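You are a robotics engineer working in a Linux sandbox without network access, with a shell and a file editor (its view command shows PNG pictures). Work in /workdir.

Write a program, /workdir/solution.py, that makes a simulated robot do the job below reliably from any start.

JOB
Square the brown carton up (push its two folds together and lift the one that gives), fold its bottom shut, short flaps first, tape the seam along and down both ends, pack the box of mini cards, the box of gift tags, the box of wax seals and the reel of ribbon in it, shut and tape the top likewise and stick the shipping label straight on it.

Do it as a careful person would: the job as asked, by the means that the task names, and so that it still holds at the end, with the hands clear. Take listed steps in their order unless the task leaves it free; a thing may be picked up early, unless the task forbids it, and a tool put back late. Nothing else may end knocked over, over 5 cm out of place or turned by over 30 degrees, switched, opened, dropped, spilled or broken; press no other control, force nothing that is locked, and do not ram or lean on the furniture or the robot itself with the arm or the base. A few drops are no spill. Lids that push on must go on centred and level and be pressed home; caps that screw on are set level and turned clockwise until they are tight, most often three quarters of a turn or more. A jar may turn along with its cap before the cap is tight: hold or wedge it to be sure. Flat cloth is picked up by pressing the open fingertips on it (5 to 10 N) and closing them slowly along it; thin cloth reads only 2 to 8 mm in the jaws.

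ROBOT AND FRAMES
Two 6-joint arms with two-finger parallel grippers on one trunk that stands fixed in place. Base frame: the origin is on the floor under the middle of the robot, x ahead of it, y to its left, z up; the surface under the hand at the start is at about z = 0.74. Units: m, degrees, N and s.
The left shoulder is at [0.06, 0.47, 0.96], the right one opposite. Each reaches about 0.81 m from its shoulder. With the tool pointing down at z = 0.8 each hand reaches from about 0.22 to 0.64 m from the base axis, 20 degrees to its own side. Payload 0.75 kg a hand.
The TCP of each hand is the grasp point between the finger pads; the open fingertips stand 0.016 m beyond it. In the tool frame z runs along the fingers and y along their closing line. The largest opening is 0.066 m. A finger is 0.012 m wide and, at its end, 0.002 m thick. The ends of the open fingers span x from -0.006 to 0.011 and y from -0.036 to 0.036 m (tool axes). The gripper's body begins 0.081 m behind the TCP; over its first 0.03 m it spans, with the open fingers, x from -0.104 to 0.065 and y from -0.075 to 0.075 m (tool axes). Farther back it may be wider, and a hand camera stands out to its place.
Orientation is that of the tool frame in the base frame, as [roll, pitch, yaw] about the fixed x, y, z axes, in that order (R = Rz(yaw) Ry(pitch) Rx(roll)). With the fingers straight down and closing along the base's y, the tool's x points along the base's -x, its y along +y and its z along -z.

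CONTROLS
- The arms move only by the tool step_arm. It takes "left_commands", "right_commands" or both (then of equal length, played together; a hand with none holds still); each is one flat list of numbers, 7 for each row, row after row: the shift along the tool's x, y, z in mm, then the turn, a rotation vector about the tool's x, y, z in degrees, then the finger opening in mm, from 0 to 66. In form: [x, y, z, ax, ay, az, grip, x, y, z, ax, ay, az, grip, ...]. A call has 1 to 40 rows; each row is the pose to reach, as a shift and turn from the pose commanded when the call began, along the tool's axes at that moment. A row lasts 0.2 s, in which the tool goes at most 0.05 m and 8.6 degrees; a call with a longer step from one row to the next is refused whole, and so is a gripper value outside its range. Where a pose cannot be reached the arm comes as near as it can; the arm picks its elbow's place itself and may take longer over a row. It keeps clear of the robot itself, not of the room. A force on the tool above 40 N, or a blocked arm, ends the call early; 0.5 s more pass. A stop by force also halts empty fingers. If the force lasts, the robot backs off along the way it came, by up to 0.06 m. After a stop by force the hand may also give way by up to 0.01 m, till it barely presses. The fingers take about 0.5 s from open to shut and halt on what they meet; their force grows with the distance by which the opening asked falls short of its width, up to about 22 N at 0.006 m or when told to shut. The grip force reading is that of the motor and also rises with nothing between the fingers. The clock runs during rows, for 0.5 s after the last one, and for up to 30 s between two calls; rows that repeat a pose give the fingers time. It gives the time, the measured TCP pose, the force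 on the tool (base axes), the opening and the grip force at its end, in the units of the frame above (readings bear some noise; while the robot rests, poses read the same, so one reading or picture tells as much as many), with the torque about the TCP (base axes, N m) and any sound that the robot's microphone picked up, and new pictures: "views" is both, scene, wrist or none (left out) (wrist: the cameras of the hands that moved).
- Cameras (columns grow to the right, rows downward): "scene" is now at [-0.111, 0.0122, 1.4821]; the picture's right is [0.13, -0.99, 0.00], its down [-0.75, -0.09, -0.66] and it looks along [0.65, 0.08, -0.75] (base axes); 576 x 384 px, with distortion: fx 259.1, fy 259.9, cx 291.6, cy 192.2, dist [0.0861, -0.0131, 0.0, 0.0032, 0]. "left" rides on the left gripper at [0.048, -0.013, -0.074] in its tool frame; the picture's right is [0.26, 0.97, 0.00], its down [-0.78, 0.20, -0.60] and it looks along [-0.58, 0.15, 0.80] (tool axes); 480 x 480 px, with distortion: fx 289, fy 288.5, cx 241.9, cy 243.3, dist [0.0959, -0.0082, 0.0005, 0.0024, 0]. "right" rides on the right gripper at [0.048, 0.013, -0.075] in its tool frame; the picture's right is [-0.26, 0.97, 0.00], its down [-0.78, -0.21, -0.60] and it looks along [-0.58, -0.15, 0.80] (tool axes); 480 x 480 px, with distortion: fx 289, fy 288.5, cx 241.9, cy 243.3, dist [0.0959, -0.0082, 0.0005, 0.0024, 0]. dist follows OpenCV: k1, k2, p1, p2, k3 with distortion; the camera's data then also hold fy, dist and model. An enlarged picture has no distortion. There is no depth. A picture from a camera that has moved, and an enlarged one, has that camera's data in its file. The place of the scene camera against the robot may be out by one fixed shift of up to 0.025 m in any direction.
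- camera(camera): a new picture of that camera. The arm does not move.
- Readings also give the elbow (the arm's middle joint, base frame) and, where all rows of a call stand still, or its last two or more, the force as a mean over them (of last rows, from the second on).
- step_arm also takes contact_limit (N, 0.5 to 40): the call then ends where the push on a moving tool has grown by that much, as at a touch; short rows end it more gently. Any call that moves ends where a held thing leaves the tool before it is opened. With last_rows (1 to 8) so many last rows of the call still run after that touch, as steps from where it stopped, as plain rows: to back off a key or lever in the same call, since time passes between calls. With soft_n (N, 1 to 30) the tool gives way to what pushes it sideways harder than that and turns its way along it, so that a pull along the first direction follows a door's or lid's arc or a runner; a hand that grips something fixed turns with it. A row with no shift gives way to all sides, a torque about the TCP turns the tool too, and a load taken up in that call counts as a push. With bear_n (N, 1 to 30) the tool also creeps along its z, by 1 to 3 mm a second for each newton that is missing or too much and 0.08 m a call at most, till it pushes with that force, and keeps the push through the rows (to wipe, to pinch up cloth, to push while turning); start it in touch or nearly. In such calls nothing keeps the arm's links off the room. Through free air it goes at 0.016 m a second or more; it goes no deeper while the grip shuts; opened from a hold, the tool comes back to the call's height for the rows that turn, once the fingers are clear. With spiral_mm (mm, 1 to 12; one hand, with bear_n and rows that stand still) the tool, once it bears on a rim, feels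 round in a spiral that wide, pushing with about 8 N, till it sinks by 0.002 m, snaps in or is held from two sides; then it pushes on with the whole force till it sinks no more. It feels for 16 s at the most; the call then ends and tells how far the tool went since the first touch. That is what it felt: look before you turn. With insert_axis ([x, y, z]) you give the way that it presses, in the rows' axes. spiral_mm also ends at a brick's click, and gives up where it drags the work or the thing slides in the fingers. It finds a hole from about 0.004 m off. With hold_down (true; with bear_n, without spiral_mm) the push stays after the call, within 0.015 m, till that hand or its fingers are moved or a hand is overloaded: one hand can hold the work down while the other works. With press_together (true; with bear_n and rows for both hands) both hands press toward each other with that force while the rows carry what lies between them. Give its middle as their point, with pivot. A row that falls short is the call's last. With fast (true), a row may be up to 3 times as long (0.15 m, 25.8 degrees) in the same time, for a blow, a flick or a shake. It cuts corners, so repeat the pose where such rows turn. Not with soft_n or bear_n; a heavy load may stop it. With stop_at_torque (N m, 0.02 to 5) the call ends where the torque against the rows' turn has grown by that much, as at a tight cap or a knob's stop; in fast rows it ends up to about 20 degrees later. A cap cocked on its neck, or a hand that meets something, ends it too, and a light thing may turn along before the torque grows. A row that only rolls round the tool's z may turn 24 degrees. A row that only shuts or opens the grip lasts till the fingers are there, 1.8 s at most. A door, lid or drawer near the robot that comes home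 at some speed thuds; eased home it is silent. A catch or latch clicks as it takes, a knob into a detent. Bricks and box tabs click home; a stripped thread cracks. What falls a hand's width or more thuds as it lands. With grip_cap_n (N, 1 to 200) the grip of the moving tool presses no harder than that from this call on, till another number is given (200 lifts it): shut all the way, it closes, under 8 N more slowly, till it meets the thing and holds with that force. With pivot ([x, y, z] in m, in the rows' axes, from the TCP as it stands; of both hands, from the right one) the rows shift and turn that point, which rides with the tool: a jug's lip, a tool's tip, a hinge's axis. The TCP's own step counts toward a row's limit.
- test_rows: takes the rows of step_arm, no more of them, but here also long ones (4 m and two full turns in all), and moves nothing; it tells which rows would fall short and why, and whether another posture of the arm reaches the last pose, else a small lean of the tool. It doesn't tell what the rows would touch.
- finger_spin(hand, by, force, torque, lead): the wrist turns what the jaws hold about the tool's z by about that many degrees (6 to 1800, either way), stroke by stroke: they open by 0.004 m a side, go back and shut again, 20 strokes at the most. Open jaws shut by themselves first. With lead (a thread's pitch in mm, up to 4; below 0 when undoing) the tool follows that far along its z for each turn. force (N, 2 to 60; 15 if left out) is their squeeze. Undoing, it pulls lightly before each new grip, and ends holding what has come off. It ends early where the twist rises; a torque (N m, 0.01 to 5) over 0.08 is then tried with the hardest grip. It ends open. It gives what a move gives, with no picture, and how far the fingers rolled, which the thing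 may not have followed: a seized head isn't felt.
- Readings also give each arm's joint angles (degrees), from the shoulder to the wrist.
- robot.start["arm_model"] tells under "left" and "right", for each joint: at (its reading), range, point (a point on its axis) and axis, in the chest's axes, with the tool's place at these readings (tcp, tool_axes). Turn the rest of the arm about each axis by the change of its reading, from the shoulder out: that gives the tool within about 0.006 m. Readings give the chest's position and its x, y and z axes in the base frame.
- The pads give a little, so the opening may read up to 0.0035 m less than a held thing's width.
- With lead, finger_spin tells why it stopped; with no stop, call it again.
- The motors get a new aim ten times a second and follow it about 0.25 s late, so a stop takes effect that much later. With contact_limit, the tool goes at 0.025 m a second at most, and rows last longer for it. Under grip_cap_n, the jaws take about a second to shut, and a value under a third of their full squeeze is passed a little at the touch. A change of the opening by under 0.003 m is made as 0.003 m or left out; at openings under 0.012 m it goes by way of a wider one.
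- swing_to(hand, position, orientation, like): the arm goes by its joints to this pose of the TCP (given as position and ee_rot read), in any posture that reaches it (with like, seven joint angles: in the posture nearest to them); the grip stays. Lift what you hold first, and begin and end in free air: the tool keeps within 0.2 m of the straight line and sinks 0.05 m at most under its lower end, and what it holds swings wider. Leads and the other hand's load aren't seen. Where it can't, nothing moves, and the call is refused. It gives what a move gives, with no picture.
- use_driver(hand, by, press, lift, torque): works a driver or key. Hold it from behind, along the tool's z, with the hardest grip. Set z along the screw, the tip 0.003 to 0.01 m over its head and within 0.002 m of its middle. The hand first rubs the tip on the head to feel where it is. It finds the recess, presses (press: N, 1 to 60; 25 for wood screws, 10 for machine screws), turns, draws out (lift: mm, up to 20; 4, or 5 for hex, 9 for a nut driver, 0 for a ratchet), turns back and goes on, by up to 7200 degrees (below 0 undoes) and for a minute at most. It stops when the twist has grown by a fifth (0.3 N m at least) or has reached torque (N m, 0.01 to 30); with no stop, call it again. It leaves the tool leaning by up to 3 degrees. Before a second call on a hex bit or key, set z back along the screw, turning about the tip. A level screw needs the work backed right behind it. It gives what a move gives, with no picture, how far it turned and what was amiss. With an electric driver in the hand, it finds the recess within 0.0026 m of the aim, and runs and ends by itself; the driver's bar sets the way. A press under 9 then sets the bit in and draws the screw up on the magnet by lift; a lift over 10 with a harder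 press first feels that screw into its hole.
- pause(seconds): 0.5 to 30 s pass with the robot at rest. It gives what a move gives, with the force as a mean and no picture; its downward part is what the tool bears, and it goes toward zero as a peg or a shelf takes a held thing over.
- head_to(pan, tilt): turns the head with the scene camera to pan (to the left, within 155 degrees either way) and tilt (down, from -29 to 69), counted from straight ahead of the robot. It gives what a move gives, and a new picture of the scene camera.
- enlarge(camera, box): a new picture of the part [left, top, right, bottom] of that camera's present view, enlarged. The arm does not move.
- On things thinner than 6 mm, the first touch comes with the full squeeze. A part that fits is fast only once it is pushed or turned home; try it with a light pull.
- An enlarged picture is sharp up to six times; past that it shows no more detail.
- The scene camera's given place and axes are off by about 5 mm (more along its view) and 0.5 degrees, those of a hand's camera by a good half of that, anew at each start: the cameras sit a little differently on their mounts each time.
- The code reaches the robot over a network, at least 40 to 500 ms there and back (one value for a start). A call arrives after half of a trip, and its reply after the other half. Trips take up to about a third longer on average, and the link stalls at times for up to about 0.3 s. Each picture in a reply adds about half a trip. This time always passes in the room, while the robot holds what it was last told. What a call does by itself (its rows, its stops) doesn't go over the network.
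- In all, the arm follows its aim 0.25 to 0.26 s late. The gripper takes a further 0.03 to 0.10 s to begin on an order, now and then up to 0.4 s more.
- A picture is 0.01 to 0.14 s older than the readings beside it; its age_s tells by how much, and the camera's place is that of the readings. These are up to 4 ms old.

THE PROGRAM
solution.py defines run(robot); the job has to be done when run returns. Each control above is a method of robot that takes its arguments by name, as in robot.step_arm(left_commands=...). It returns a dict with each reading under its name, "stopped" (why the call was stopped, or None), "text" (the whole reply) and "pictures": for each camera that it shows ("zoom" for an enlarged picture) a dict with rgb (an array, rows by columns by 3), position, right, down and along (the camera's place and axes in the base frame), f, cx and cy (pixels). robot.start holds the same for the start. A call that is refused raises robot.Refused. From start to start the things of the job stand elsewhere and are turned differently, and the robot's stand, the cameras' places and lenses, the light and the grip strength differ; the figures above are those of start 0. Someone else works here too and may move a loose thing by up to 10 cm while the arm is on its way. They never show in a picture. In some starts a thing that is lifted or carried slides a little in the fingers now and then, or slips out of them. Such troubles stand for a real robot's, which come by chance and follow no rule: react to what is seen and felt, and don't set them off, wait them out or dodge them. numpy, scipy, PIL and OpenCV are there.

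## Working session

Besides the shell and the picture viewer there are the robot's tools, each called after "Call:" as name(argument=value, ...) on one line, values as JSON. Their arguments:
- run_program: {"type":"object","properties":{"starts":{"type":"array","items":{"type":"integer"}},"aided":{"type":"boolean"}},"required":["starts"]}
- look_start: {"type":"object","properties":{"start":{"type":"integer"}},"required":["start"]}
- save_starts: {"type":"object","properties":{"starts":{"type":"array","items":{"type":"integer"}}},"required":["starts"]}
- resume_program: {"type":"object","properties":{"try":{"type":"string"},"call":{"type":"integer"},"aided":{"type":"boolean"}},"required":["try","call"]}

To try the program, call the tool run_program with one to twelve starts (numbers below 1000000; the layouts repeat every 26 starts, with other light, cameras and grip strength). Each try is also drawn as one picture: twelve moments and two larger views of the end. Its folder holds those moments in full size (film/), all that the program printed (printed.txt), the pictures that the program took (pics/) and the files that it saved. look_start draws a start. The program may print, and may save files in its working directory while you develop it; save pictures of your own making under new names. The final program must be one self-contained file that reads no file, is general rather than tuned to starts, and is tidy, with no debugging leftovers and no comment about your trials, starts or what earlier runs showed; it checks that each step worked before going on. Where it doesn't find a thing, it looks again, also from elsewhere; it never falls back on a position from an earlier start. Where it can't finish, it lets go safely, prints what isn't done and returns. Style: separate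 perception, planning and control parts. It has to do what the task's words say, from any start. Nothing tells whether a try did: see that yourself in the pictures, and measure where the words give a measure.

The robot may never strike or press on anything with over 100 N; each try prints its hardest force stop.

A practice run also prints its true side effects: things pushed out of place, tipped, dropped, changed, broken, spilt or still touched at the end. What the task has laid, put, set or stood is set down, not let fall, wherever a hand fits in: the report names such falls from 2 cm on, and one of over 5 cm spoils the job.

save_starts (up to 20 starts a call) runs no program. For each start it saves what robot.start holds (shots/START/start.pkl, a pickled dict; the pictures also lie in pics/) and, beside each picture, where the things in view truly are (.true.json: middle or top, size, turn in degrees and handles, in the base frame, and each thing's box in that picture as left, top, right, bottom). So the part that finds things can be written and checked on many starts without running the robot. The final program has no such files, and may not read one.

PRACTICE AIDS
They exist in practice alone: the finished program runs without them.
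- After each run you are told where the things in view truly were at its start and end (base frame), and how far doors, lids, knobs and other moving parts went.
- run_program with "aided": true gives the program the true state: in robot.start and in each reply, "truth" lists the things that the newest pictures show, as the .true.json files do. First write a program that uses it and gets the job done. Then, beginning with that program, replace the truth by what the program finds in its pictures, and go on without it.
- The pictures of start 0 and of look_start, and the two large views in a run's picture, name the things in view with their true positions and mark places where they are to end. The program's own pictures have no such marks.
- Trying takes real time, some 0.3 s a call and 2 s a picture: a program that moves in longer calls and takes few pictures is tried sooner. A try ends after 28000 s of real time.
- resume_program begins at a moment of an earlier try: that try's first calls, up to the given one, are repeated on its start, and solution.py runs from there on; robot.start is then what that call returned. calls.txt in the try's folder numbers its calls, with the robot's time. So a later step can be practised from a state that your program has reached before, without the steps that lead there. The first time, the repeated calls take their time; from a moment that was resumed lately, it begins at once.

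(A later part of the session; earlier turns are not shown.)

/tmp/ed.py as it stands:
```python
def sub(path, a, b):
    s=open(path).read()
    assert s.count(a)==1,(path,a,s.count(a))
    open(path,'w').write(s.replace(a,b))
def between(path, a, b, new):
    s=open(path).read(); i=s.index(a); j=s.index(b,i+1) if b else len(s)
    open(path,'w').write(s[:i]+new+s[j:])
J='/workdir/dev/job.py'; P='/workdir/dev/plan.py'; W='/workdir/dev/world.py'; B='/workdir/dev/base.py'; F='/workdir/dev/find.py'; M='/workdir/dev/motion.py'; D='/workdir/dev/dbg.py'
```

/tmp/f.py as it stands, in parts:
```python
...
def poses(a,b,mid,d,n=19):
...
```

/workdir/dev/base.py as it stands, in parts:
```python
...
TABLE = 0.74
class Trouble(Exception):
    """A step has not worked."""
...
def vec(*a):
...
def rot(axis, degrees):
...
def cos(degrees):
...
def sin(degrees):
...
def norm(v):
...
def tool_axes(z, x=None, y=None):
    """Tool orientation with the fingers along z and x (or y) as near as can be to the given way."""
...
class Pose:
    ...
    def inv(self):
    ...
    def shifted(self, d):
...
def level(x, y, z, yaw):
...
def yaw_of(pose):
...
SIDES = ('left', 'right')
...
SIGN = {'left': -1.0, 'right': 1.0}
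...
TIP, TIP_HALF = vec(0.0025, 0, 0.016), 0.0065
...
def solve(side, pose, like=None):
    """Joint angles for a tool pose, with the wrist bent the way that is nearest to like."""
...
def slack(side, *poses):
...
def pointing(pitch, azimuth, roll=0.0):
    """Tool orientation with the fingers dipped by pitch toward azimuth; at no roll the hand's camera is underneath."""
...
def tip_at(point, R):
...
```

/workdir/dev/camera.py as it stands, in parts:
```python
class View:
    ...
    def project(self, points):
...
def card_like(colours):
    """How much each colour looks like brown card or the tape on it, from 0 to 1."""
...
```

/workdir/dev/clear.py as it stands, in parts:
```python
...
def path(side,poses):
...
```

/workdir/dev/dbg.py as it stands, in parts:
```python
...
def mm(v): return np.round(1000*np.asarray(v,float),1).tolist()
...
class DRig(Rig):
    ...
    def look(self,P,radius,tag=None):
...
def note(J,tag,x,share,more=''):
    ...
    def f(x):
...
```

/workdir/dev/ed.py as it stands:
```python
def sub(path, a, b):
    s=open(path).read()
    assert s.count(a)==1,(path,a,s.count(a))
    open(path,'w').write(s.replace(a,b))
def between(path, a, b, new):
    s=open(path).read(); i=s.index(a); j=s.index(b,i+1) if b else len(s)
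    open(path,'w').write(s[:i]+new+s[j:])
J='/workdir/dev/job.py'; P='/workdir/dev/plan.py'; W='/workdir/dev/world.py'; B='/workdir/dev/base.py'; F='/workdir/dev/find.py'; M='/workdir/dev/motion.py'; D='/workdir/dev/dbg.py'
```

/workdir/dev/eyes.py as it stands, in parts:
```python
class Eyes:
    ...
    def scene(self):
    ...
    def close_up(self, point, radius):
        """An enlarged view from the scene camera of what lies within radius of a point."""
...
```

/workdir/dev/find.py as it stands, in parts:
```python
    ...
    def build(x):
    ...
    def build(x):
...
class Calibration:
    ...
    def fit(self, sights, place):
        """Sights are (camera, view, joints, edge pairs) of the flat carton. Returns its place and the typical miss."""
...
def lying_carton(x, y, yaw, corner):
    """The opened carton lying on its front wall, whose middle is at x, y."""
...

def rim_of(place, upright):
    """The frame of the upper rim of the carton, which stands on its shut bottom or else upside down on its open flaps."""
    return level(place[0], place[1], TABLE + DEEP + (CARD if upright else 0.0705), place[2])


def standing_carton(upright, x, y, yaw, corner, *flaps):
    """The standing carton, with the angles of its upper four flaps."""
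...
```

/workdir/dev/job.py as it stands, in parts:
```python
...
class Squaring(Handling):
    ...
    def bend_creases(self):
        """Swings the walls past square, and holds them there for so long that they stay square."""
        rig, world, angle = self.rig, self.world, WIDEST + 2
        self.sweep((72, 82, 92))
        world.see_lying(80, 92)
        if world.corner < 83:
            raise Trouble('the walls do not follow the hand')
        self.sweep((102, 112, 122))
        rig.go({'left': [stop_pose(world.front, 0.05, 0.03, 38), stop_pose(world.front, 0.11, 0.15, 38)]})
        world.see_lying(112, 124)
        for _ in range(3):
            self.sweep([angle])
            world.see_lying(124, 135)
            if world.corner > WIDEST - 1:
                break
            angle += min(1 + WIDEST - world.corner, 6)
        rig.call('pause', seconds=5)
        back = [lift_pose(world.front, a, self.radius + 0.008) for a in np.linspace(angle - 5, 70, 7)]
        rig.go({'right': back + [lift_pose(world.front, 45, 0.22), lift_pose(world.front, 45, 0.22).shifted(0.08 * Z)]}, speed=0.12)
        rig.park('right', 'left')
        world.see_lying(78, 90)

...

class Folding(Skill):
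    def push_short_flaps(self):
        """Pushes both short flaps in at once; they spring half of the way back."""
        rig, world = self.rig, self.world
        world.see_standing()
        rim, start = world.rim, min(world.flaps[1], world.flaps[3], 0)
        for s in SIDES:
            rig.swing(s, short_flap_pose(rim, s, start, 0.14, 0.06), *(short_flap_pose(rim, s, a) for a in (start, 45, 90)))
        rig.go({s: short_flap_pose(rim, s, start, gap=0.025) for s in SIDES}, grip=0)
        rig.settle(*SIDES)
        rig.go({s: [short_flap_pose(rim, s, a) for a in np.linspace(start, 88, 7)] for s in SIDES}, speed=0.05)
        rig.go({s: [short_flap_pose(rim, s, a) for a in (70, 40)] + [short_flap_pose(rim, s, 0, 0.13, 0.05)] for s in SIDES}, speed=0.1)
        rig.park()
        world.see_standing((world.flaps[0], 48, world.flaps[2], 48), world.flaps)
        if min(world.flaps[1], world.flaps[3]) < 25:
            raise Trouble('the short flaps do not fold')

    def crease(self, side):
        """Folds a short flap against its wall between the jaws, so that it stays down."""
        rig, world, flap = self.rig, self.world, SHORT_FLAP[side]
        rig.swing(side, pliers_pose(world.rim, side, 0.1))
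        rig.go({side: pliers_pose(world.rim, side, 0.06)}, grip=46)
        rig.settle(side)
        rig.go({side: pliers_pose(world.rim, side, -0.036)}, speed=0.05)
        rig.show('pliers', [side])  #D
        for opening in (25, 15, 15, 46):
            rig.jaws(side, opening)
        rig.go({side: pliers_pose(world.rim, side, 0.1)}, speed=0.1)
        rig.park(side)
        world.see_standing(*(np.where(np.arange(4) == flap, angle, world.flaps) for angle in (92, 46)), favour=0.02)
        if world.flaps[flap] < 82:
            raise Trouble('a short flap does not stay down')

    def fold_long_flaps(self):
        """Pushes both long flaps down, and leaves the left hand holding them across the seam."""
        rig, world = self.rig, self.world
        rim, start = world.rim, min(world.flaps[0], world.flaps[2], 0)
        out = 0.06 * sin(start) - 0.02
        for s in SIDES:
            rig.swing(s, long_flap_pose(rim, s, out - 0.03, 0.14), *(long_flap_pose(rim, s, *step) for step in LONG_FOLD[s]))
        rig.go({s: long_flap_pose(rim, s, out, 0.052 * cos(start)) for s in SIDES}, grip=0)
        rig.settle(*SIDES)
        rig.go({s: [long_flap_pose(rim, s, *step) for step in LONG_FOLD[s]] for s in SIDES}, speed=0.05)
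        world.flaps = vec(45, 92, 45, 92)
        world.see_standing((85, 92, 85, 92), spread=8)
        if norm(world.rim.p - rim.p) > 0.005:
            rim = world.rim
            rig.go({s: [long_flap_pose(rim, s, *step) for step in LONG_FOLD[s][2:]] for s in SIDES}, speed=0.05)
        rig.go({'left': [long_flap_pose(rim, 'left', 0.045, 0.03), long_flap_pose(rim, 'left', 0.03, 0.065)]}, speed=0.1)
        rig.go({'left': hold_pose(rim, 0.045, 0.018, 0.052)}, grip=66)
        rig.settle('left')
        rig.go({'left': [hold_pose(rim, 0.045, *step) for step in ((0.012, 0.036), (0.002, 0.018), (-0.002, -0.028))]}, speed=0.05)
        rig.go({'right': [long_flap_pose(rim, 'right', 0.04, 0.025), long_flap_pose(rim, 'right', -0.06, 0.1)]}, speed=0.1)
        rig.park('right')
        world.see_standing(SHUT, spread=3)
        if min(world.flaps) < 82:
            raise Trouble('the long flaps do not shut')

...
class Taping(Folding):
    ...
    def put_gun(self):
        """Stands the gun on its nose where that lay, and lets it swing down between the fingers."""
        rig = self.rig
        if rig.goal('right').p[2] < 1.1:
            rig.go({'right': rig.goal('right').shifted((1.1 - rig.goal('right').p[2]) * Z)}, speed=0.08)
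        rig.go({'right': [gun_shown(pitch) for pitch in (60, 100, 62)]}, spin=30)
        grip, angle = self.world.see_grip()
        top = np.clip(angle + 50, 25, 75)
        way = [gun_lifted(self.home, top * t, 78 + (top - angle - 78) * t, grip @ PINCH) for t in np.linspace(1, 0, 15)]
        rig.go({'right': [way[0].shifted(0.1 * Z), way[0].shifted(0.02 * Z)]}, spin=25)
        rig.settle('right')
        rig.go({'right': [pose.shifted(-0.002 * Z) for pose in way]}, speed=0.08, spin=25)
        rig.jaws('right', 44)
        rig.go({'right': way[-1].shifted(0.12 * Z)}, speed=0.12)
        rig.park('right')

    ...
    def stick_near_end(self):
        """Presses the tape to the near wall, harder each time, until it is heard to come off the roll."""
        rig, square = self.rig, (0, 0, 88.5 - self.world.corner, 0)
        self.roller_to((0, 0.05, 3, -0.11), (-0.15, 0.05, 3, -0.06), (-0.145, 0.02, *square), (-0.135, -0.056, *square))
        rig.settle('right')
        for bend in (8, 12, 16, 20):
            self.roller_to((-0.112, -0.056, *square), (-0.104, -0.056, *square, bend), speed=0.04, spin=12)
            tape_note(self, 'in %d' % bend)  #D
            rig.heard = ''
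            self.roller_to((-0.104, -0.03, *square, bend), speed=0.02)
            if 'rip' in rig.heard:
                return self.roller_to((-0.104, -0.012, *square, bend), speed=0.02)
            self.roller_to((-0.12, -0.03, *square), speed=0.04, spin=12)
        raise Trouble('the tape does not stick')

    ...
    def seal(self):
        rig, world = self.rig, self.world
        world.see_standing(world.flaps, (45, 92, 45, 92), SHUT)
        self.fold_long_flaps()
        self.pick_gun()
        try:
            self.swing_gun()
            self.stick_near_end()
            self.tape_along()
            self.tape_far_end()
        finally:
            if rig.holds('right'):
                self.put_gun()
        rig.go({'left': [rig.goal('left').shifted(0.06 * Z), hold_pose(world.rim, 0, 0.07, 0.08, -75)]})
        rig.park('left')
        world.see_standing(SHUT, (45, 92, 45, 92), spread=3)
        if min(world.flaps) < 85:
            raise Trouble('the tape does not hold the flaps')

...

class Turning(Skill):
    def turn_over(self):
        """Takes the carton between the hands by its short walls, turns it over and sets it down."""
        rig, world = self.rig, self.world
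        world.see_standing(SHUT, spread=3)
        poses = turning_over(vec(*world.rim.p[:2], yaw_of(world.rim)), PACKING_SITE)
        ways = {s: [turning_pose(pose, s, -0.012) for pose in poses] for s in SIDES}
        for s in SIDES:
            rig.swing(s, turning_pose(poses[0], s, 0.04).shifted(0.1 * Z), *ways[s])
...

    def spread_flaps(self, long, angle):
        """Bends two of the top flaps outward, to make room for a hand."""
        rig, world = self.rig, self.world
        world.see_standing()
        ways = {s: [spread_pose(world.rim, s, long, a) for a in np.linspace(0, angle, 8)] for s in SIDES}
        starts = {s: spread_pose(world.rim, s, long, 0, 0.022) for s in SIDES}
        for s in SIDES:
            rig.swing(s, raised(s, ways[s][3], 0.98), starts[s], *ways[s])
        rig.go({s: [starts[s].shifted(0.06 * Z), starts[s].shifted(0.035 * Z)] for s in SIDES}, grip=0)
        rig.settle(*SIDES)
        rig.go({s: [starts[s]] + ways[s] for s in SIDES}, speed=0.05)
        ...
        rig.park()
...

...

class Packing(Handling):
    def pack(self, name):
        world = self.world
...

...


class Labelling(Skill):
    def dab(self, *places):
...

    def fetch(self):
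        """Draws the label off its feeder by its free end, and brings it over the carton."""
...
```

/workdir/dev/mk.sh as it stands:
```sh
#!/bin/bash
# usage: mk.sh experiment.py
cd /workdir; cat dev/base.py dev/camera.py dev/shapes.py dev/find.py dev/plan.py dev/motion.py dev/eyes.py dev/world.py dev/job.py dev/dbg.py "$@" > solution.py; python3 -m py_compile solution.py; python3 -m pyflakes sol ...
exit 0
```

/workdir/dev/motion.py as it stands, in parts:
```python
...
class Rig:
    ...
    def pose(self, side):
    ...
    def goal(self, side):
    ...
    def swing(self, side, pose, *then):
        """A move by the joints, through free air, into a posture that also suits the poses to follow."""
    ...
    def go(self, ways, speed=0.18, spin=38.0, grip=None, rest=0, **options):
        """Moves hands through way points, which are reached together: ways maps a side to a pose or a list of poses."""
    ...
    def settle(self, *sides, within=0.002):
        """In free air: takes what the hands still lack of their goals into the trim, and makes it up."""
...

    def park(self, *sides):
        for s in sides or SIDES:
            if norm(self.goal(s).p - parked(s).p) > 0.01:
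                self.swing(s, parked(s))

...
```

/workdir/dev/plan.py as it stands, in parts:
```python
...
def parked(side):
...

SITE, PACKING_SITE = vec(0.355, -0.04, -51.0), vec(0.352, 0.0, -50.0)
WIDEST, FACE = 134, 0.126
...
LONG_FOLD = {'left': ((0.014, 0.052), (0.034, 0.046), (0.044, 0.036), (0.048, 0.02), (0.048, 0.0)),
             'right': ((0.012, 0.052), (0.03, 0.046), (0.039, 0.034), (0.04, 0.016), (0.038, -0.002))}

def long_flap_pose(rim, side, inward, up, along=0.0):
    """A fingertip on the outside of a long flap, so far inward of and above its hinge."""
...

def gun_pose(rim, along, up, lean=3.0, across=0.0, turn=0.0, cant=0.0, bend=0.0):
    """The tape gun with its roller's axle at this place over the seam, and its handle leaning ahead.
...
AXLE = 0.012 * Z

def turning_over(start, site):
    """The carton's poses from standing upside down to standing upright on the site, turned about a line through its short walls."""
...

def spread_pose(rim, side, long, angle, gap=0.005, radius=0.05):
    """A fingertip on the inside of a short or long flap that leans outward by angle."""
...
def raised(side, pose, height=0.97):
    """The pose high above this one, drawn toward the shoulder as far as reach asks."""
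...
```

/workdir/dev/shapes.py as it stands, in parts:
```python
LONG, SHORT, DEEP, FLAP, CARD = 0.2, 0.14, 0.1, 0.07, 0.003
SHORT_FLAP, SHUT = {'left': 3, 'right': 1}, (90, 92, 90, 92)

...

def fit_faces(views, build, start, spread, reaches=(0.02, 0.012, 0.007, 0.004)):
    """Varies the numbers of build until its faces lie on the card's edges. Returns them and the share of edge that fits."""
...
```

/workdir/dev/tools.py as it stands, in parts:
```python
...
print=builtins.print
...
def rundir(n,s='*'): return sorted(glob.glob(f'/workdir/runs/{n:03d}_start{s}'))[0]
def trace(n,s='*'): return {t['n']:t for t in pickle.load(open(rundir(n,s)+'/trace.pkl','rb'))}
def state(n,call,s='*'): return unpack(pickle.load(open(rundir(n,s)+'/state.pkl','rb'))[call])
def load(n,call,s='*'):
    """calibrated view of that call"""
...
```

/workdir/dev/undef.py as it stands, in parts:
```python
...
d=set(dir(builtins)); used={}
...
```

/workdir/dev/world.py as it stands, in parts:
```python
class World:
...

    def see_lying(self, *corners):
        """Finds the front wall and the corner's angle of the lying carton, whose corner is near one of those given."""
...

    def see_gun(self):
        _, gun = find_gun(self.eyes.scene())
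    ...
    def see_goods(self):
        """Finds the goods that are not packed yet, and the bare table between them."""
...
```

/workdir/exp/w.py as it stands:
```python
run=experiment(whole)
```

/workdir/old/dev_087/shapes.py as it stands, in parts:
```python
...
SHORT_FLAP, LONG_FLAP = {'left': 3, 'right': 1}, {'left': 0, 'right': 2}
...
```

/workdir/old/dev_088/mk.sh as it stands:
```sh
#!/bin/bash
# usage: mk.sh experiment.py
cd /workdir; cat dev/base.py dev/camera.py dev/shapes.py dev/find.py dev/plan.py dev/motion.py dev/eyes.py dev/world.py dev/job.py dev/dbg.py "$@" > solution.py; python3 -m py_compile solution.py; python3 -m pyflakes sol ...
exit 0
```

```bash
cd /workdir; python3 - <<'E'
import sys; sys.path.insert(0,'dev')
from ed import *
sub(J,"favour=0.02)","favour=0.075)")
# plan
sub(P,"SITE, PACKING_SITE = vec(0.355, -0.04, -51.0), vec(0.352, 0.0, -50.0)","SITE, TAPING_SITE, PACKING_SITE = vec(0.355, -0.04, -51.0), vec(0.365, -0.042, -48.5), vec(0.352, 0.0, -50.0)")
between(P,"def long_flap_pose","def gun_pose",'''def long_flap_pose(rim, side, inward, up):
    """A fingertip on the outside of a long flap, so far inward of and above its hinge."""
    return rim @ tip_at(vec(0, -SIGN[side] * (SHORT / 2 - inward), up), pointing(35, {'left': -65, 'right': 90}[side]))


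def long_flap_way(rim, side, angle):
    """A fingertip's way from above to the outside of a long flap that leans by angle, and round with it until it lies flat."""
    arc = [(0.09, 0.02, angle), (0.056, 0.016, angle)] + [(0.054, 0.005, a) for a in np.linspace(angle, 0, 4)]
    steps = [(radius * sin(a) - gap * cos(a), radius * cos(a) + gap * sin(a)) for radius, gap, a in arc]
    return [long_flap_pose(rim, side, *step) for step in [(steps[0][0] - 0.015, 0.14), *steps, *LONG_FOLD[side]]]


''')
between(P,"def turning_over","def spread_pose",'''def turning_over(rim):
    """The carton's poses from standing upside down to standing upright on the packing site, turned about a line through its short walls."""
    start, aside, site = vec(*rim.p[:2], yaw_of(rim)), vec(0.375, -0.01, -82), PACKING_SITE + (0.01, 0.003, 2)
    steps = [(start, 0, 0.1085), (start, 0, 0.135), (aside, 0, 0.14)] \\
        + [(aside, angle, np.interp(angle, (0, 40, 100, 180), (0.14, 0.155, 0.145, 0.11))) for angle in range(10, 181, 10)] \\
        + [(site, 180, 0.09), (site, 180, 0.064)]
    return [Pose(vec(*place[:2], TABLE + height), rot(Z, place[2]) @ rot(X, 180 - angle)) @ Pose(-AXLE) for place, angle, height in steps]


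def moving_over(rim, site):
    """The standing carton's poses from its place to a site."""
    start, end = rim.shifted(-DEEP / 2 * Z), level(*site[:2], rim.p[2] - DEEP / 2, site[2])
    return [start, start.shifted(0.014 * Z), end.shifted(0.014 * Z), end]


def wall_pose(carton, corner, side, gap):
    """The left fingertip as a pivot on one short wall, or both right fingertips on the other, turning with the carton."""
    point = carton @ (AXLE + SIGN[side] * (LONG / 2 + CARD + gap) * X)
    if side == 'left':
        R = pointing(33, yaw_of(carton) - np.interp(yaw_of(carton), (-82, -48), (14, 36)))
        return tip_at(point + TIP_HALF * R[:, 0], R)
    lean = 40 * carton.R[2, 2]
    return tip_at(point + TIP_HALF * abs(sin(lean)) * carton.R[:, 0], carton.R @ rot(Z, 90 - corner) @ tool_axes(vec(-cos(lean), 0, -sin(lean)), x=-Z))


''')
# find
sub(F,"def rim_of(place, upright):",'''def search_faces(view, build, start):
    """The start with the x, y and yaw nearby at which the faces of build cover most of what looks like card."""
    card = card_like(view.colours) - 0.5
    card[int(view.project(vec(0.25, 0, TABLE))[1]):] = 0

    def cover(x):
        faces, mask = build(x), np.zeros(card.shape, np.uint8)
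        for corners in view.project(faces[:, :1] + np.array([(0, 0), (1, 0), (1, 1), (0, 1)]) @ faces[:, 1:]):
            cv2.fillConvexPoly(mask, np.int32(corners.round()), 1)
        return card[mask > 0].sum()

    x = np.array(start, float)
    for shift, turn, count in ((0.13, 45, 11), (0.02, 10, 5)):
        x = max((x + np.r_[step, np.zeros(len(x) - 3)] for step in itertools.product(*[np.linspace(-d, d, count) for d in (shift, shift, turn)])), key=cover)
    return x


def rim_of(place, upright):''')
# world
between(W,"    def see_lying","    def see_gun",'''    def fit_carton(self, build, starts, spread, favour=0.0):
        """The numbers of the carton that build makes, fitted from the best of the starts; another than the first has to be better by favour.

        With the hands out of the way, a carton that is not where it should be is looked for round about."""
        free = all(map(self.rig.is_parked, SIDES))
        starts, fits = np.array(starts, float), []
        for again in range(1 + free):
            if again:
                starts[:, :3] = search_faces(self.eyes.scene(), lambda x: build(x).faces(), starts[0])[:3]
            view = self.eyes.close_up(build(starts[0]).pose.p + 0.015 * Z, 0.18)
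            fits += [fit_faces([view], lambda x: build(x).faces(), start, spread) for start in starts]
            x, share = max(fits, key=lambda fit: fit[1] + favour * (fit is fits[0]))
            note(self, 'lying' if len(x) == 4 else 'standing', x, share, [round(float(f[1]), 2) for f in fits] * (1 < len(fits) < 5))  #D
            if share > 0.56:
                return x
        if share < (0.5 if free or len(x) == 4 else 0.4):
            raise Trouble('the carton is not as it should be')
        return x

    def see_lying(self, *corners):
        """Finds the front wall and the corner's angle of the lying carton, whose corner is near one of those given."""
        starts = [(*self.front.p[:2], yaw_of(self.front), corner) for corner in corners or (self.corner, *range(3, 110, 12))]
        x = self.fit_carton(lambda x: lying_carton(*x), starts, (0.015, 0.015, 5, 12))
        self.front, self.corner = level(x[0], x[1], TABLE, x[2]), x[3]

    def expect_standing(self, place, upright):
        self.upright, self.flaps = upright, np.zeros(4)
        self.rim = rim_of(place, upright)

    def see_standing(self, *guesses, spread=10, favour=0.0):
        """Finds the rim, the corner and the upper flaps of the standing carton, whose flaps are near one of the guesses."""
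        starts = [(*self.rim.p[:2], yaw_of(self.rim), 90, *flaps) for flaps in guesses or [self.flaps]]
        x = self.fit_carton(lambda x: standing_carton(self.upright, *x), starts, (0.015, 0.015, 6, 5) + (spread,) * 4, favour)
        self.rim, self.corner, self.flaps = rim_of(x, self.upright), x[3], x[4:]

''')
sub(M,'''    def park(self, *sides):
        for s in sides or SIDES:
            if norm(self.goal(s).p - parked(s).p) > 0.01:
''','''    def is_parked(self, side):
        return norm(self.goal(side).p - parked(side).p) < 0.01

    def park(self, *sides):
        for s in sides or SIDES:
            if not self.is_parked(s):
''')
# job
sub(J,"class Folding(Skill):",'''class Placing(Skill):
    """Moves the standing carton."""

    def carry(self, poses, corner):
        """Takes the carton between the hands by its short walls, moves it through these poses and lets go."""
        rig = self.rig
        ways = {s: [wall_pose(pose, corner, s, -0.012) for pose in poses] for s in SIDES}
        come, leave = ({s: [wall_pose(pose, corner, s, gap).shifted(up * Z) for gap, up in ((0.075, 0.13), (0.05, 0.03), (0.016, 0))]
                        for s in SIDES} for pose in (poses[0], poses[-1]))
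        for s in SIDES:
            rig.swing(s, *come[s], *ways[s])
            rig.go({s: come[s][1:]}, grip=66 * (s == 'right'))
        rig.settle(*SIDES)
        rig.go({s: ways[s][0] for s in SIDES}, speed=0.03)
        if len(poses) > 9:  #D
            for a, b in ((1, 9), (9, 15), (15, 21)):  #D
                rig.go({s: ways[s][a:b] for s in SIDES}, speed=0.07, spin=25); rig.look(poses[b - 1].p, 0.2, 'turning')  #D
            ways = {s: ways[s][20:] for s in SIDES}  #D
        rig.go({s: ways[s][1:-1] for s in SIDES}, speed=0.07, spin=25)
        rig.go({s: ways[s][-1] for s in SIDES}, speed=0.04)
        rig.go({s: leave[s][2] for s in SIDES}, speed=0.04)
        rig.go({s: leave[s][1::-1] for s in SIDES})
        rig.park()

    def centre(self, site, leeway):
        """Brings the carton to a site, unless it has been seen near enough to it."""
        world = self.world
        for _ in range(3):
            if norm(world.rim.p[:2] - site[:2]) < leeway and abs(yaw_of(world.rim) - site[2]) < 350 * leeway:
                return
            self.carry(moving_over(world.rim, site), world.corner)
            world.rim, leeway = rim_of(site, world.upright), leeway + 0.003
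            world.see_standing(spread=4)


class Folding(Placing):''')
sub(J,'''        world.see_standing()
        rim, start = world.rim, min(world.flaps[1], world.flaps[3], 0)''','''        world.see_standing()
        self.centre(PACKING_SITE if world.upright else SITE, 0.035)
        rim, start = world.rim, min(world.flaps[1], world.flaps[3], 0)''')
between(J,"        rim, start = world.rim, min(world.flaps[0], world.flaps[2], 0)","        world.flaps = vec(45, 92, 45, 92)",'''        rim = world.rim
        ways = {s: long_flap_way(rim, s, min(world.flaps[LONG_FLAP[s]], 0)) for s in SIDES}
        for s in SIDES:
            rig.swing(s, *ways[s])
        rig.go({s: ways[s][1] for s in SIDES}, grip=0)
        rig.settle(*SIDES)
        rig.go({s: ways[s][2:] for s in SIDES}, speed=0.05)
''')
sub('dev/shapes.py',"SHORT_FLAP, SHUT = {'left': 3, 'right': 1}, (90, 92, 90, 92)","SHORT_FLAP, LONG_FLAP, SHUT = {'left': 3, 'right': 1}, {'left': 0, 'right': 2}, (90, 92, 90, 92)")
sub(J,'''        world.see_standing(world.flaps, (45, 92, 45, 92), SHUT)
''','''        world.see_standing(world.flaps, SHUT, *((a, 92, b, 92) for a, b in itertools.product((-45, 45), repeat=2)), favour=0.02)
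        self.centre(TAPING_SITE, 0.013)
''')
sub(J,"(-0.145, 0.02, *square), (-0.135, -0.056, *square))","(-0.14, 0.015, *square), (-0.13, -0.056, *square))")
sub(J,'''        if rig.goal('right').p[2] < 1.1:
            rig.go({'right': rig.goal('right').shifted((1.1 - rig.goal('right').p[2]) * Z)}, speed=0.08)
''','''        for _ in range(3):
            with contextlib.suppress(Stopped):
                if rig.goal('right').p[2] < 1.09:
                    rig.go({'right': raised('right', rig.goal('right'), 1.1)}, speed=0.08)
''')
between(J,"class Turning(Skill):","    def spread_flaps",'''class Turning(Placing):
    def turn_over(self):
        world = self.world
        world.see_standing(SHUT, spread=3)
        self.centre(SITE, 0.035)
        self.carry(turning_over(world.rim), 180 - world.corner)
        world.expect_standing(PACKING_SITE, upright=True)
        world.see_standing(spread=4)

''')
sub(J,'''        world.see_standing()
        ways = {s: [spread_pose(''','''        world.see_standing()
        self.centre(PACKING_SITE, 0.022)
        ways = {s: [spread_pose(''')
sub(J,"class Packing(Handling):","class Packing(Handling, Placing):")
sub(J,'''            world.see_standing()
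            world.see_goods()
''','''            world.see_standing()
            self.centre(PACKING_SITE, 0.035)
            world.see_goods()
''')
sub(J,"class Labelling(Skill):","class Labelling(Placing):")
sub(J,'''        world.see_standing(SHUT, spread=3)
        self.fetch()''','''        world.see_standing(SHUT, spread=3)
        self.centre(TAPING_SITE, 0.025)
        self.fetch()''')
sub('dev/shapes.py',"reaches=(0.02, 0.012, 0.007, 0.004))","reaches=(0.03, 0.02, 0.012, 0.007, 0.004))")
E
grep -n "fit_faces(" dev/*.py | grep -v "^dev/shapes\|dry\|walls" | cut -c1-200; dev/mk.sh exp/w.py; python3 dev/undef.py
cat > /tmp/a.py <<'E'
exec(open('/workdir/dev/tools.py').read())
import re,time
rng=np.random.default_rng(0)
R=rim_of((0.361,-0.04,-47),False)
for s in SIDES:
    W=[wall_pose(p,87,s,-0.012) for p in turning_over(R)]; print(s,'turn slack',round(slack(s,wall_pose(turning_over(R)[0],87,s,0.075).shifted(0.13*Z),*W)))
    for a,b in (((0.325,-0.004,-55),TAPING_SITE),((0.42,0.05,-60),TAPING_SITE),((0.4,-0.1,-30),SITE),((0.33,0.07,-70),SITE),((0.45,-0.04,-50),SITE),((0.3,-0.1,-50),SITE)):
        ps=moving_over(rim_of(a,True),b); W=[wall_pose(ps[0],87,s,0.075).shifted(0.13*Z)]+[wall_pose(p,87,s,-0.012) for p in ps]
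        print('  ',a,round(slack(s,*W)),min(int(solve(s,p)[4]) for p in W),end=';')
    print('\n long',[round(slack(s,*long_flap_way(rim_of(TAPING_SITE,u),s,a))) for u,a in ((0,0),(1,-57))])
# refit of old looks with the new reaches, and the search
for s in (36,38,40,43):
    T=trace(89,s); L=open(rundir(89,s)+'/log.txt').read(); o=[]
    for n,x,y,rest,sh in re.findall(r'#(\d+) lying \[(.*?), (.*?)\] \[(.*?)\] ([\d.]+)',L):
        v=load(89,int(n),s); J=state(89,int(n)-1,s)['job']; c=float(rest.split(',')[1])
        xx,share=fit_faces([v],lambda x:lying_carton(*x).faces(),(*J['front'].p[:2],yaw_of(J['front']),c+rng.uniform(-5,5)),(0.015,0.015,5,12))
        o.append(f'{xx[3]-c:.1f}/{1000*norm(xx[:2]-(float(x),float(y))):.0f}/{share-float(sh):.2f}')
    print(s,o)
T=trace(89,43)
for n in [k for k in T if T[k]['name']=='head_to' and k>330][:4]:
    v=load(89,n,43); J=state(89,n,43)['job']; x0=np.r_[J['rim'].p[:2],yaw_of(J['rim']),90,J['flaps']]; t=time.time()
    x=search_faces(v,lambda x:standing_carton(True,*x).faces(),x0+np.r_[rng.uniform(-.07,.07,2),rng.uniform(-25,25),np.zeros(5)]); print(n,mm(x[:2]-x0[:2]),x[2]-x0[2],round(time.time()-t,1))
E
python3 /tmp/a.py
```

```text
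dev/find.py:161:    fits = [fit_faces([view], build, place + vec(0, 0, turn), (0.02, 0.02, 6)) for turn in (0, 180)]
dev/find.py:174:    fits = [fit_faces([view], build, np.zeros(6), (0.02, 0.02, 0.02, 5, 5, 5), reaches)
dev/world.py:29:            fits += [fit_faces([view], lambda x: build(x).faces(), start, spread) for start in starts]
undefined []
left turn slack 42
   (0.325, -0.004, -55) 31 34;   (0.42, 0.05, -60) 39 35;   (0.4, -0.1, -30) 33 8;   (0.33, 0.07, -70) 33 36;   (0.45, -0.04, -50) 32 36;   (0.3, -0.1, -50) 38 18;
 long [30, 20]
right turn slack -1
   (0.325, -0.004, -55) 17 71;   (0.42, 0.05, -60) 3 79;   (0.4, -0.1, -30) -174 79;   (0.33, 0.07, -70) 20 54;   (0.45, -0.04, -50) -108 79;   (0.3, -0.1, -50) 20 74;
 long [48, 29]
36 ['-0.0/0/-0.00', '0.1/0/-0.00', '0.0/0/0.00', '0.1/0/-0.00', '0.1/0/0.00', '0.0/0/0.00', '0.1/0/0.03']
38 ['0.1/0/-0.00', '0.1/0/-0.00', '0.0/0/0.00', '0.0/0/-0.00', '0.1/0/0.00', '0.1/0/-0.00', '0.0/0/0.00']
40 ['-0.0/0/0.00', '1.0/1/-0.00', '0.1/0/-0.01', '-0.0/0/0.00', '-0.0/0/-0.01', '0.0/0/-0.01', '-0.0/0/0.00']
43 ['-0.1/0/-0.00', '0.1/0/-0.00', '0.0/0/-0.00', '-0.0/0/0.00', '0.1/0/-0.00', '0.0/0/-0.01', '-0.1/0/0.02']
334 [-0.0, 5.1] 0.42233652854700665 2.1
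354 [0.4, 0.9] 2.074417009704085 2.2
377 [3.5, -0.6] -0.7082320584105446 2.1
399 [2.5, -1.2] 1.8897598354535106 2.6
```

```bash
cd /workdir; cat > /tmp/a.py <<'E'
exec(open('/workdir/dev/tools.py').read())
s='right'
for site in ((0.361,-0.04,-47),(0.372,-0.04,-45)):
  ps=turning_over(rim_of(site,False))
  for gap,up in ((0.075,0.13),(0.05,0.03),(0.04,0.1),(0.016,0),(-0.012,0)): 
    P=wall_pose(ps[0],87,s,gap).shifted(up*Z); print(gap,up,solve(s,P).round(),solve(s,P,vec(0,0,0,180,0,0)).round())
  print(solve(s,wall_pose(ps[-1],87,s,0.075).shifted(.13*Z),vec(0,0,0,180,0,0)).round())
for a in ((0.42,0.05,-60),(0.4,-0.1,-30),(0.45,-0.04,-50),(0.365,-0.042,-48)):
    ps=moving_over(rim_of(a,True),SITE)
    for gap,up in ((0.075,0.13),(0.016,0)): P=wall_pose(ps[0],87,s,gap).shifted(up*Z); print(a,solve(s,P).round())
E
python3 /tmp/a.py
```

```text
0.075 0.13 [ 18.  46.  45.  47. 106.  74.] [  18.   46.   45. -133. -106. -106.]
0.05 0.03 [20. 49. 60. 46. 92. 63.] [  20.   49.   60. -134.  -92. -117.]
0.04 0.1 [21. 43. 57. 47. 98. 70.] [  21.   43.   57. -133.  -98. -110.]
0.016 0 [23. 49. 67. 47. 86. 60.] [  23.   49.   67. -133.  -86. -120.]
-0.012 0 [26. 47. 70. 49. 83. 61.] [  26.   47.   70. -131.  -83. -119.]
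[  22.   57.   33. -132. -107.   75.]
0.075 0.13 [ 18.  55.  30.  49. 112.  78.] [  18.   55.   30. -131. -112. -102.]
0.05 0.03 [20. 54. 50. 46. 97. 65.] [  20.   54.   50. -134.  -97. -115.]
0.04 0.1 [ 21.  49.  46.  47. 103.  72.] [  21.   49.   46. -133. -103. -108.]
0.016 0 [23. 53. 58. 46. 90. 62.] [  23.   53.   58. -134.  -90. -118.]
-0.012 0 [26. 51. 62. 48. 87. 62.] [  26.   51.   62. -132.  -87. -118.]
[  22.   57.   33. -132. -107.   75.]
(0.42, 0.05, -60) [ 23.  58.  32.  50.  99. -96.]
(0.42, 0.05, -60) [  28.   64.   44.   50.   82. -107.]
(0.4, -0.1, -30) [  18.   60.   30.   40.  123. -123.]
(0.4, -0.1, -30) [  22.   71.   30.   38.  112. -127.]
(0.45, -0.04, -50) [  15.   59.   30.   47.  111. -108.]
(0.45, -0.04, -50) [  20.   71.   30.   46.  100. -113.]
(0.365, -0.042, -48) [  18.   51.   43.   46.  107. -112.]
(0.365, -0.042, -48) [  24.   56.   61.   46.   88. -124.]
```

```bash
cd /workdir; python3 - <<'E'
import sys; sys.path.insert(0,'dev')
from ed import *
between(P,"def wall_pose","def spread_pose",'''def wall_pose(carton, corner, side, gap, steep):
    """The left fingertip as a pivot on one short wall, or both right fingertips on the other, turning with the carton."""
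    point = carton @ (AXLE + SIGN[side] * (LONG / 2 + CARD + gap) * X)
    if side == 'left':
        R = pointing(33, yaw_of(carton) - np.interp(yaw_of(carton), (-82, -48), (14, 36)))
        return tip_at(point + TIP_HALF * R[:, 0], R)
    lean = steep * carton.R[2, 2]
    R = carton.R @ rot(Z, 90 - corner) @ tool_axes(vec(-cos(lean), 0, -sin(lean)), x=-Z)
    return tip_at(point + TIP_HALF * abs(sin(lean)) * R[:, 0] * np.sign(lean), R)


def wall_ways(side, poses, corner, wide):
    """A hand's ways down to a short wall from so wide of it, with the carton through these poses, and up again."""
    def ways(steep):
        come, leave = ([wall_pose(pose, corner, side, gap, steep).shifted(up * Z) for gap, up in ((wide, 0.12), (wide - 0.01, 0.04), (0.016, 0))]
                       for pose in (poses[0], poses[-1]))
        return come, [wall_pose(pose, corner, side, -0.012, steep) for pose in poses], leave[::-1]
    return max(map(ways, (42, 52, 62)), key=lambda option: min(slack(side, *sum(option, [])), 10))


''')
between(J,"        ways = {s: [wall_pose(pose, corner, s, -0.012)","        for s in SIDES:",'''        wide, come, ways, leave = 0.04 - 0.06 * sin(min(*self.world.flaps[1::2], 0)), {}, {}, {}
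''')
sub(J,'''            rig.swing(s, *come[s], *ways[s])
''','''            come[s], ways[s], leave[s] = wall_ways(s, poses, corner, wide)
            rig.swing(s, *come[s], *ways[s])
''')
sub(J,'''        rig.go({s: leave[s][2] for s in SIDES}, speed=0.04)
        rig.go({s: leave[s][1::-1] for s in SIDES})''','''        rig.go({s: leave[s][0] for s in SIDES}, speed=0.04)
        rig.go({s: leave[s][1:] for s in SIDES})''')
E
git diff --stat 2>/dev/null | tail -1; cat > /tmp/a.py <<'E'
exec(open('/workdir/dev/tools.py').read())
for s in SIDES:
  for site in ((0.361,-0.04,-47),(0.375,-0.04,-44),(0.35,-0.04,-53)):
    w=wall_ways(s,turning_over(rim_of(site,False)),87,0.04); print(s,site,round(slack(s,*sum(w,[]))),round(np.degrees(np.arcsin(-w[0][0].R[2,2]))))
  for a in ((0.325,-0.004,-55),(0.42,0.05,-60),(0.4,-0.1,-30),(0.33,0.07,-70),(0.45,-0.04,-50),(0.3,-0.1,-50),(0.44,-0.1,-50)):
    w=wall_ways(s,moving_over(rim_of(a,True),TAPING_SITE),87,0.04); print('   ',a,round(slack(s,*sum(w,[]))),round(np.degrees(np.arcsin(-w[0][0].R[2,2]))),end=';')
ps=turning_over(rim_of((0.361,-0.04,-47),False))
print()
for C in ps[2::3]:
    P=wall_pose(C,87,'right',0,42); e=[C.inv()@(P@(TIP+k*TIP_HALF*X)) for k in (-1,1)]; print(mm(e[0]-AXLE),mm(e[1]-AXLE))
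E
python3 /tmp/a.py
```

```text
left (0.361, -0.04, -47) 39 33
left (0.375, -0.04, -44) 39 33
left (0.35, -0.04, -53) 39 33
    (0.325, -0.004, -55) 36 33;    (0.42, 0.05, -60) 39 33;    (0.4, -0.1, -30) 33 33;    (0.33, 0.07, -70) 35 33;    (0.45, -0.04, -50) 32 33;    (0.3, -0.1, -50) 38 33;    (0.44, -0.1, -50) 29 33;right (0.361, -0.04, -47) 11 62
right (0.375, -0.04, -44) 4 62
right (0.35, -0.04, -53) 12 62
    (0.325, -0.004, -55) 16 42;    (0.42, 0.05, -60) 8 52;    (0.4, -0.1, -30) -64 62;    (0.33, 0.07, -70) 16 42;    (0.45, -0.04, -50) -52 62;    (0.3, -0.1, -50) 16 42;    (0.44, -0.1, -50) 9 62;
[110.2, 0.4, 8.1] [101.6, -0.1, -1.6]
[109.1, 0.3, 8.3] [101.4, -0.1, -2.1]
[106.2, 0.2, 8.2] [101.5, -0.1, -3.9]
[103.0, 0.0, 6.5] [103.0, 0.0, -6.5]
[101.5, -0.1, 3.9] [106.2, 0.2, -8.2]
[101.4, -0.1, 2.1] [109.1, 0.3, -8.3]
[101.6, -0.1, 1.6] [110.2, 0.4, -8.1]
```

```bash
cd /workdir; python3 - <<'E'
import sys; sys.path.insert(0,'dev')
from ed import *
sub(P,"return tip_at(point + TIP_HALF * abs(sin(lean)) * R[:, 0] * np.sign(lean), R)","return tip_at(point + TIP_HALF * abs(sin(lean)) * carton.R[:, 0], R)")
sub(P,"key=lambda option: min(slack(side, *sum(option, [])), 10))","key=lambda option: min(slack(side, *sum(option, [])[1:-1]), 8))")
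E
python3 /tmp/a.py | head -9; dev/mk.sh exp/w.py; python3 dev/undef.py
```

```text
left (0.361, -0.04, -47) 39 33
left (0.375, -0.04, -44) 39 33
left (0.35, -0.04, -53) 39 33
    (0.325, -0.004, -55) 36 33;    (0.42, 0.05, -60) 39 33;    (0.4, -0.1, -30) 33 33;    (0.33, 0.07, -70) 35 33;    (0.45, -0.04, -50) 32 33;    (0.3, -0.1, -50) 38 33;    (0.44, -0.1, -50) 29 33;right (0.361, -0.04, -47) 5 42
right (0.375, -0.04, -44) -2 42
right (0.35, -0.04, -53) 5 42
    (0.325, -0.004, -55) 16 42;    (0.42, 0.05, -60) 7 52;    (0.4, -0.1, -30) -65 62;    (0.33, 0.07, -70) 16 42;    (0.45, -0.04, -50) -53 62;    (0.3, -0.1, -50) 16 42;    (0.44, -0.1, -50) -9 52;
[111.7, 0.2, 4.8] [103.0, -0.2, -4.8]
[110.7, 0.2, 5.2] [103.0, -0.2, -5.2]
undefined []
```

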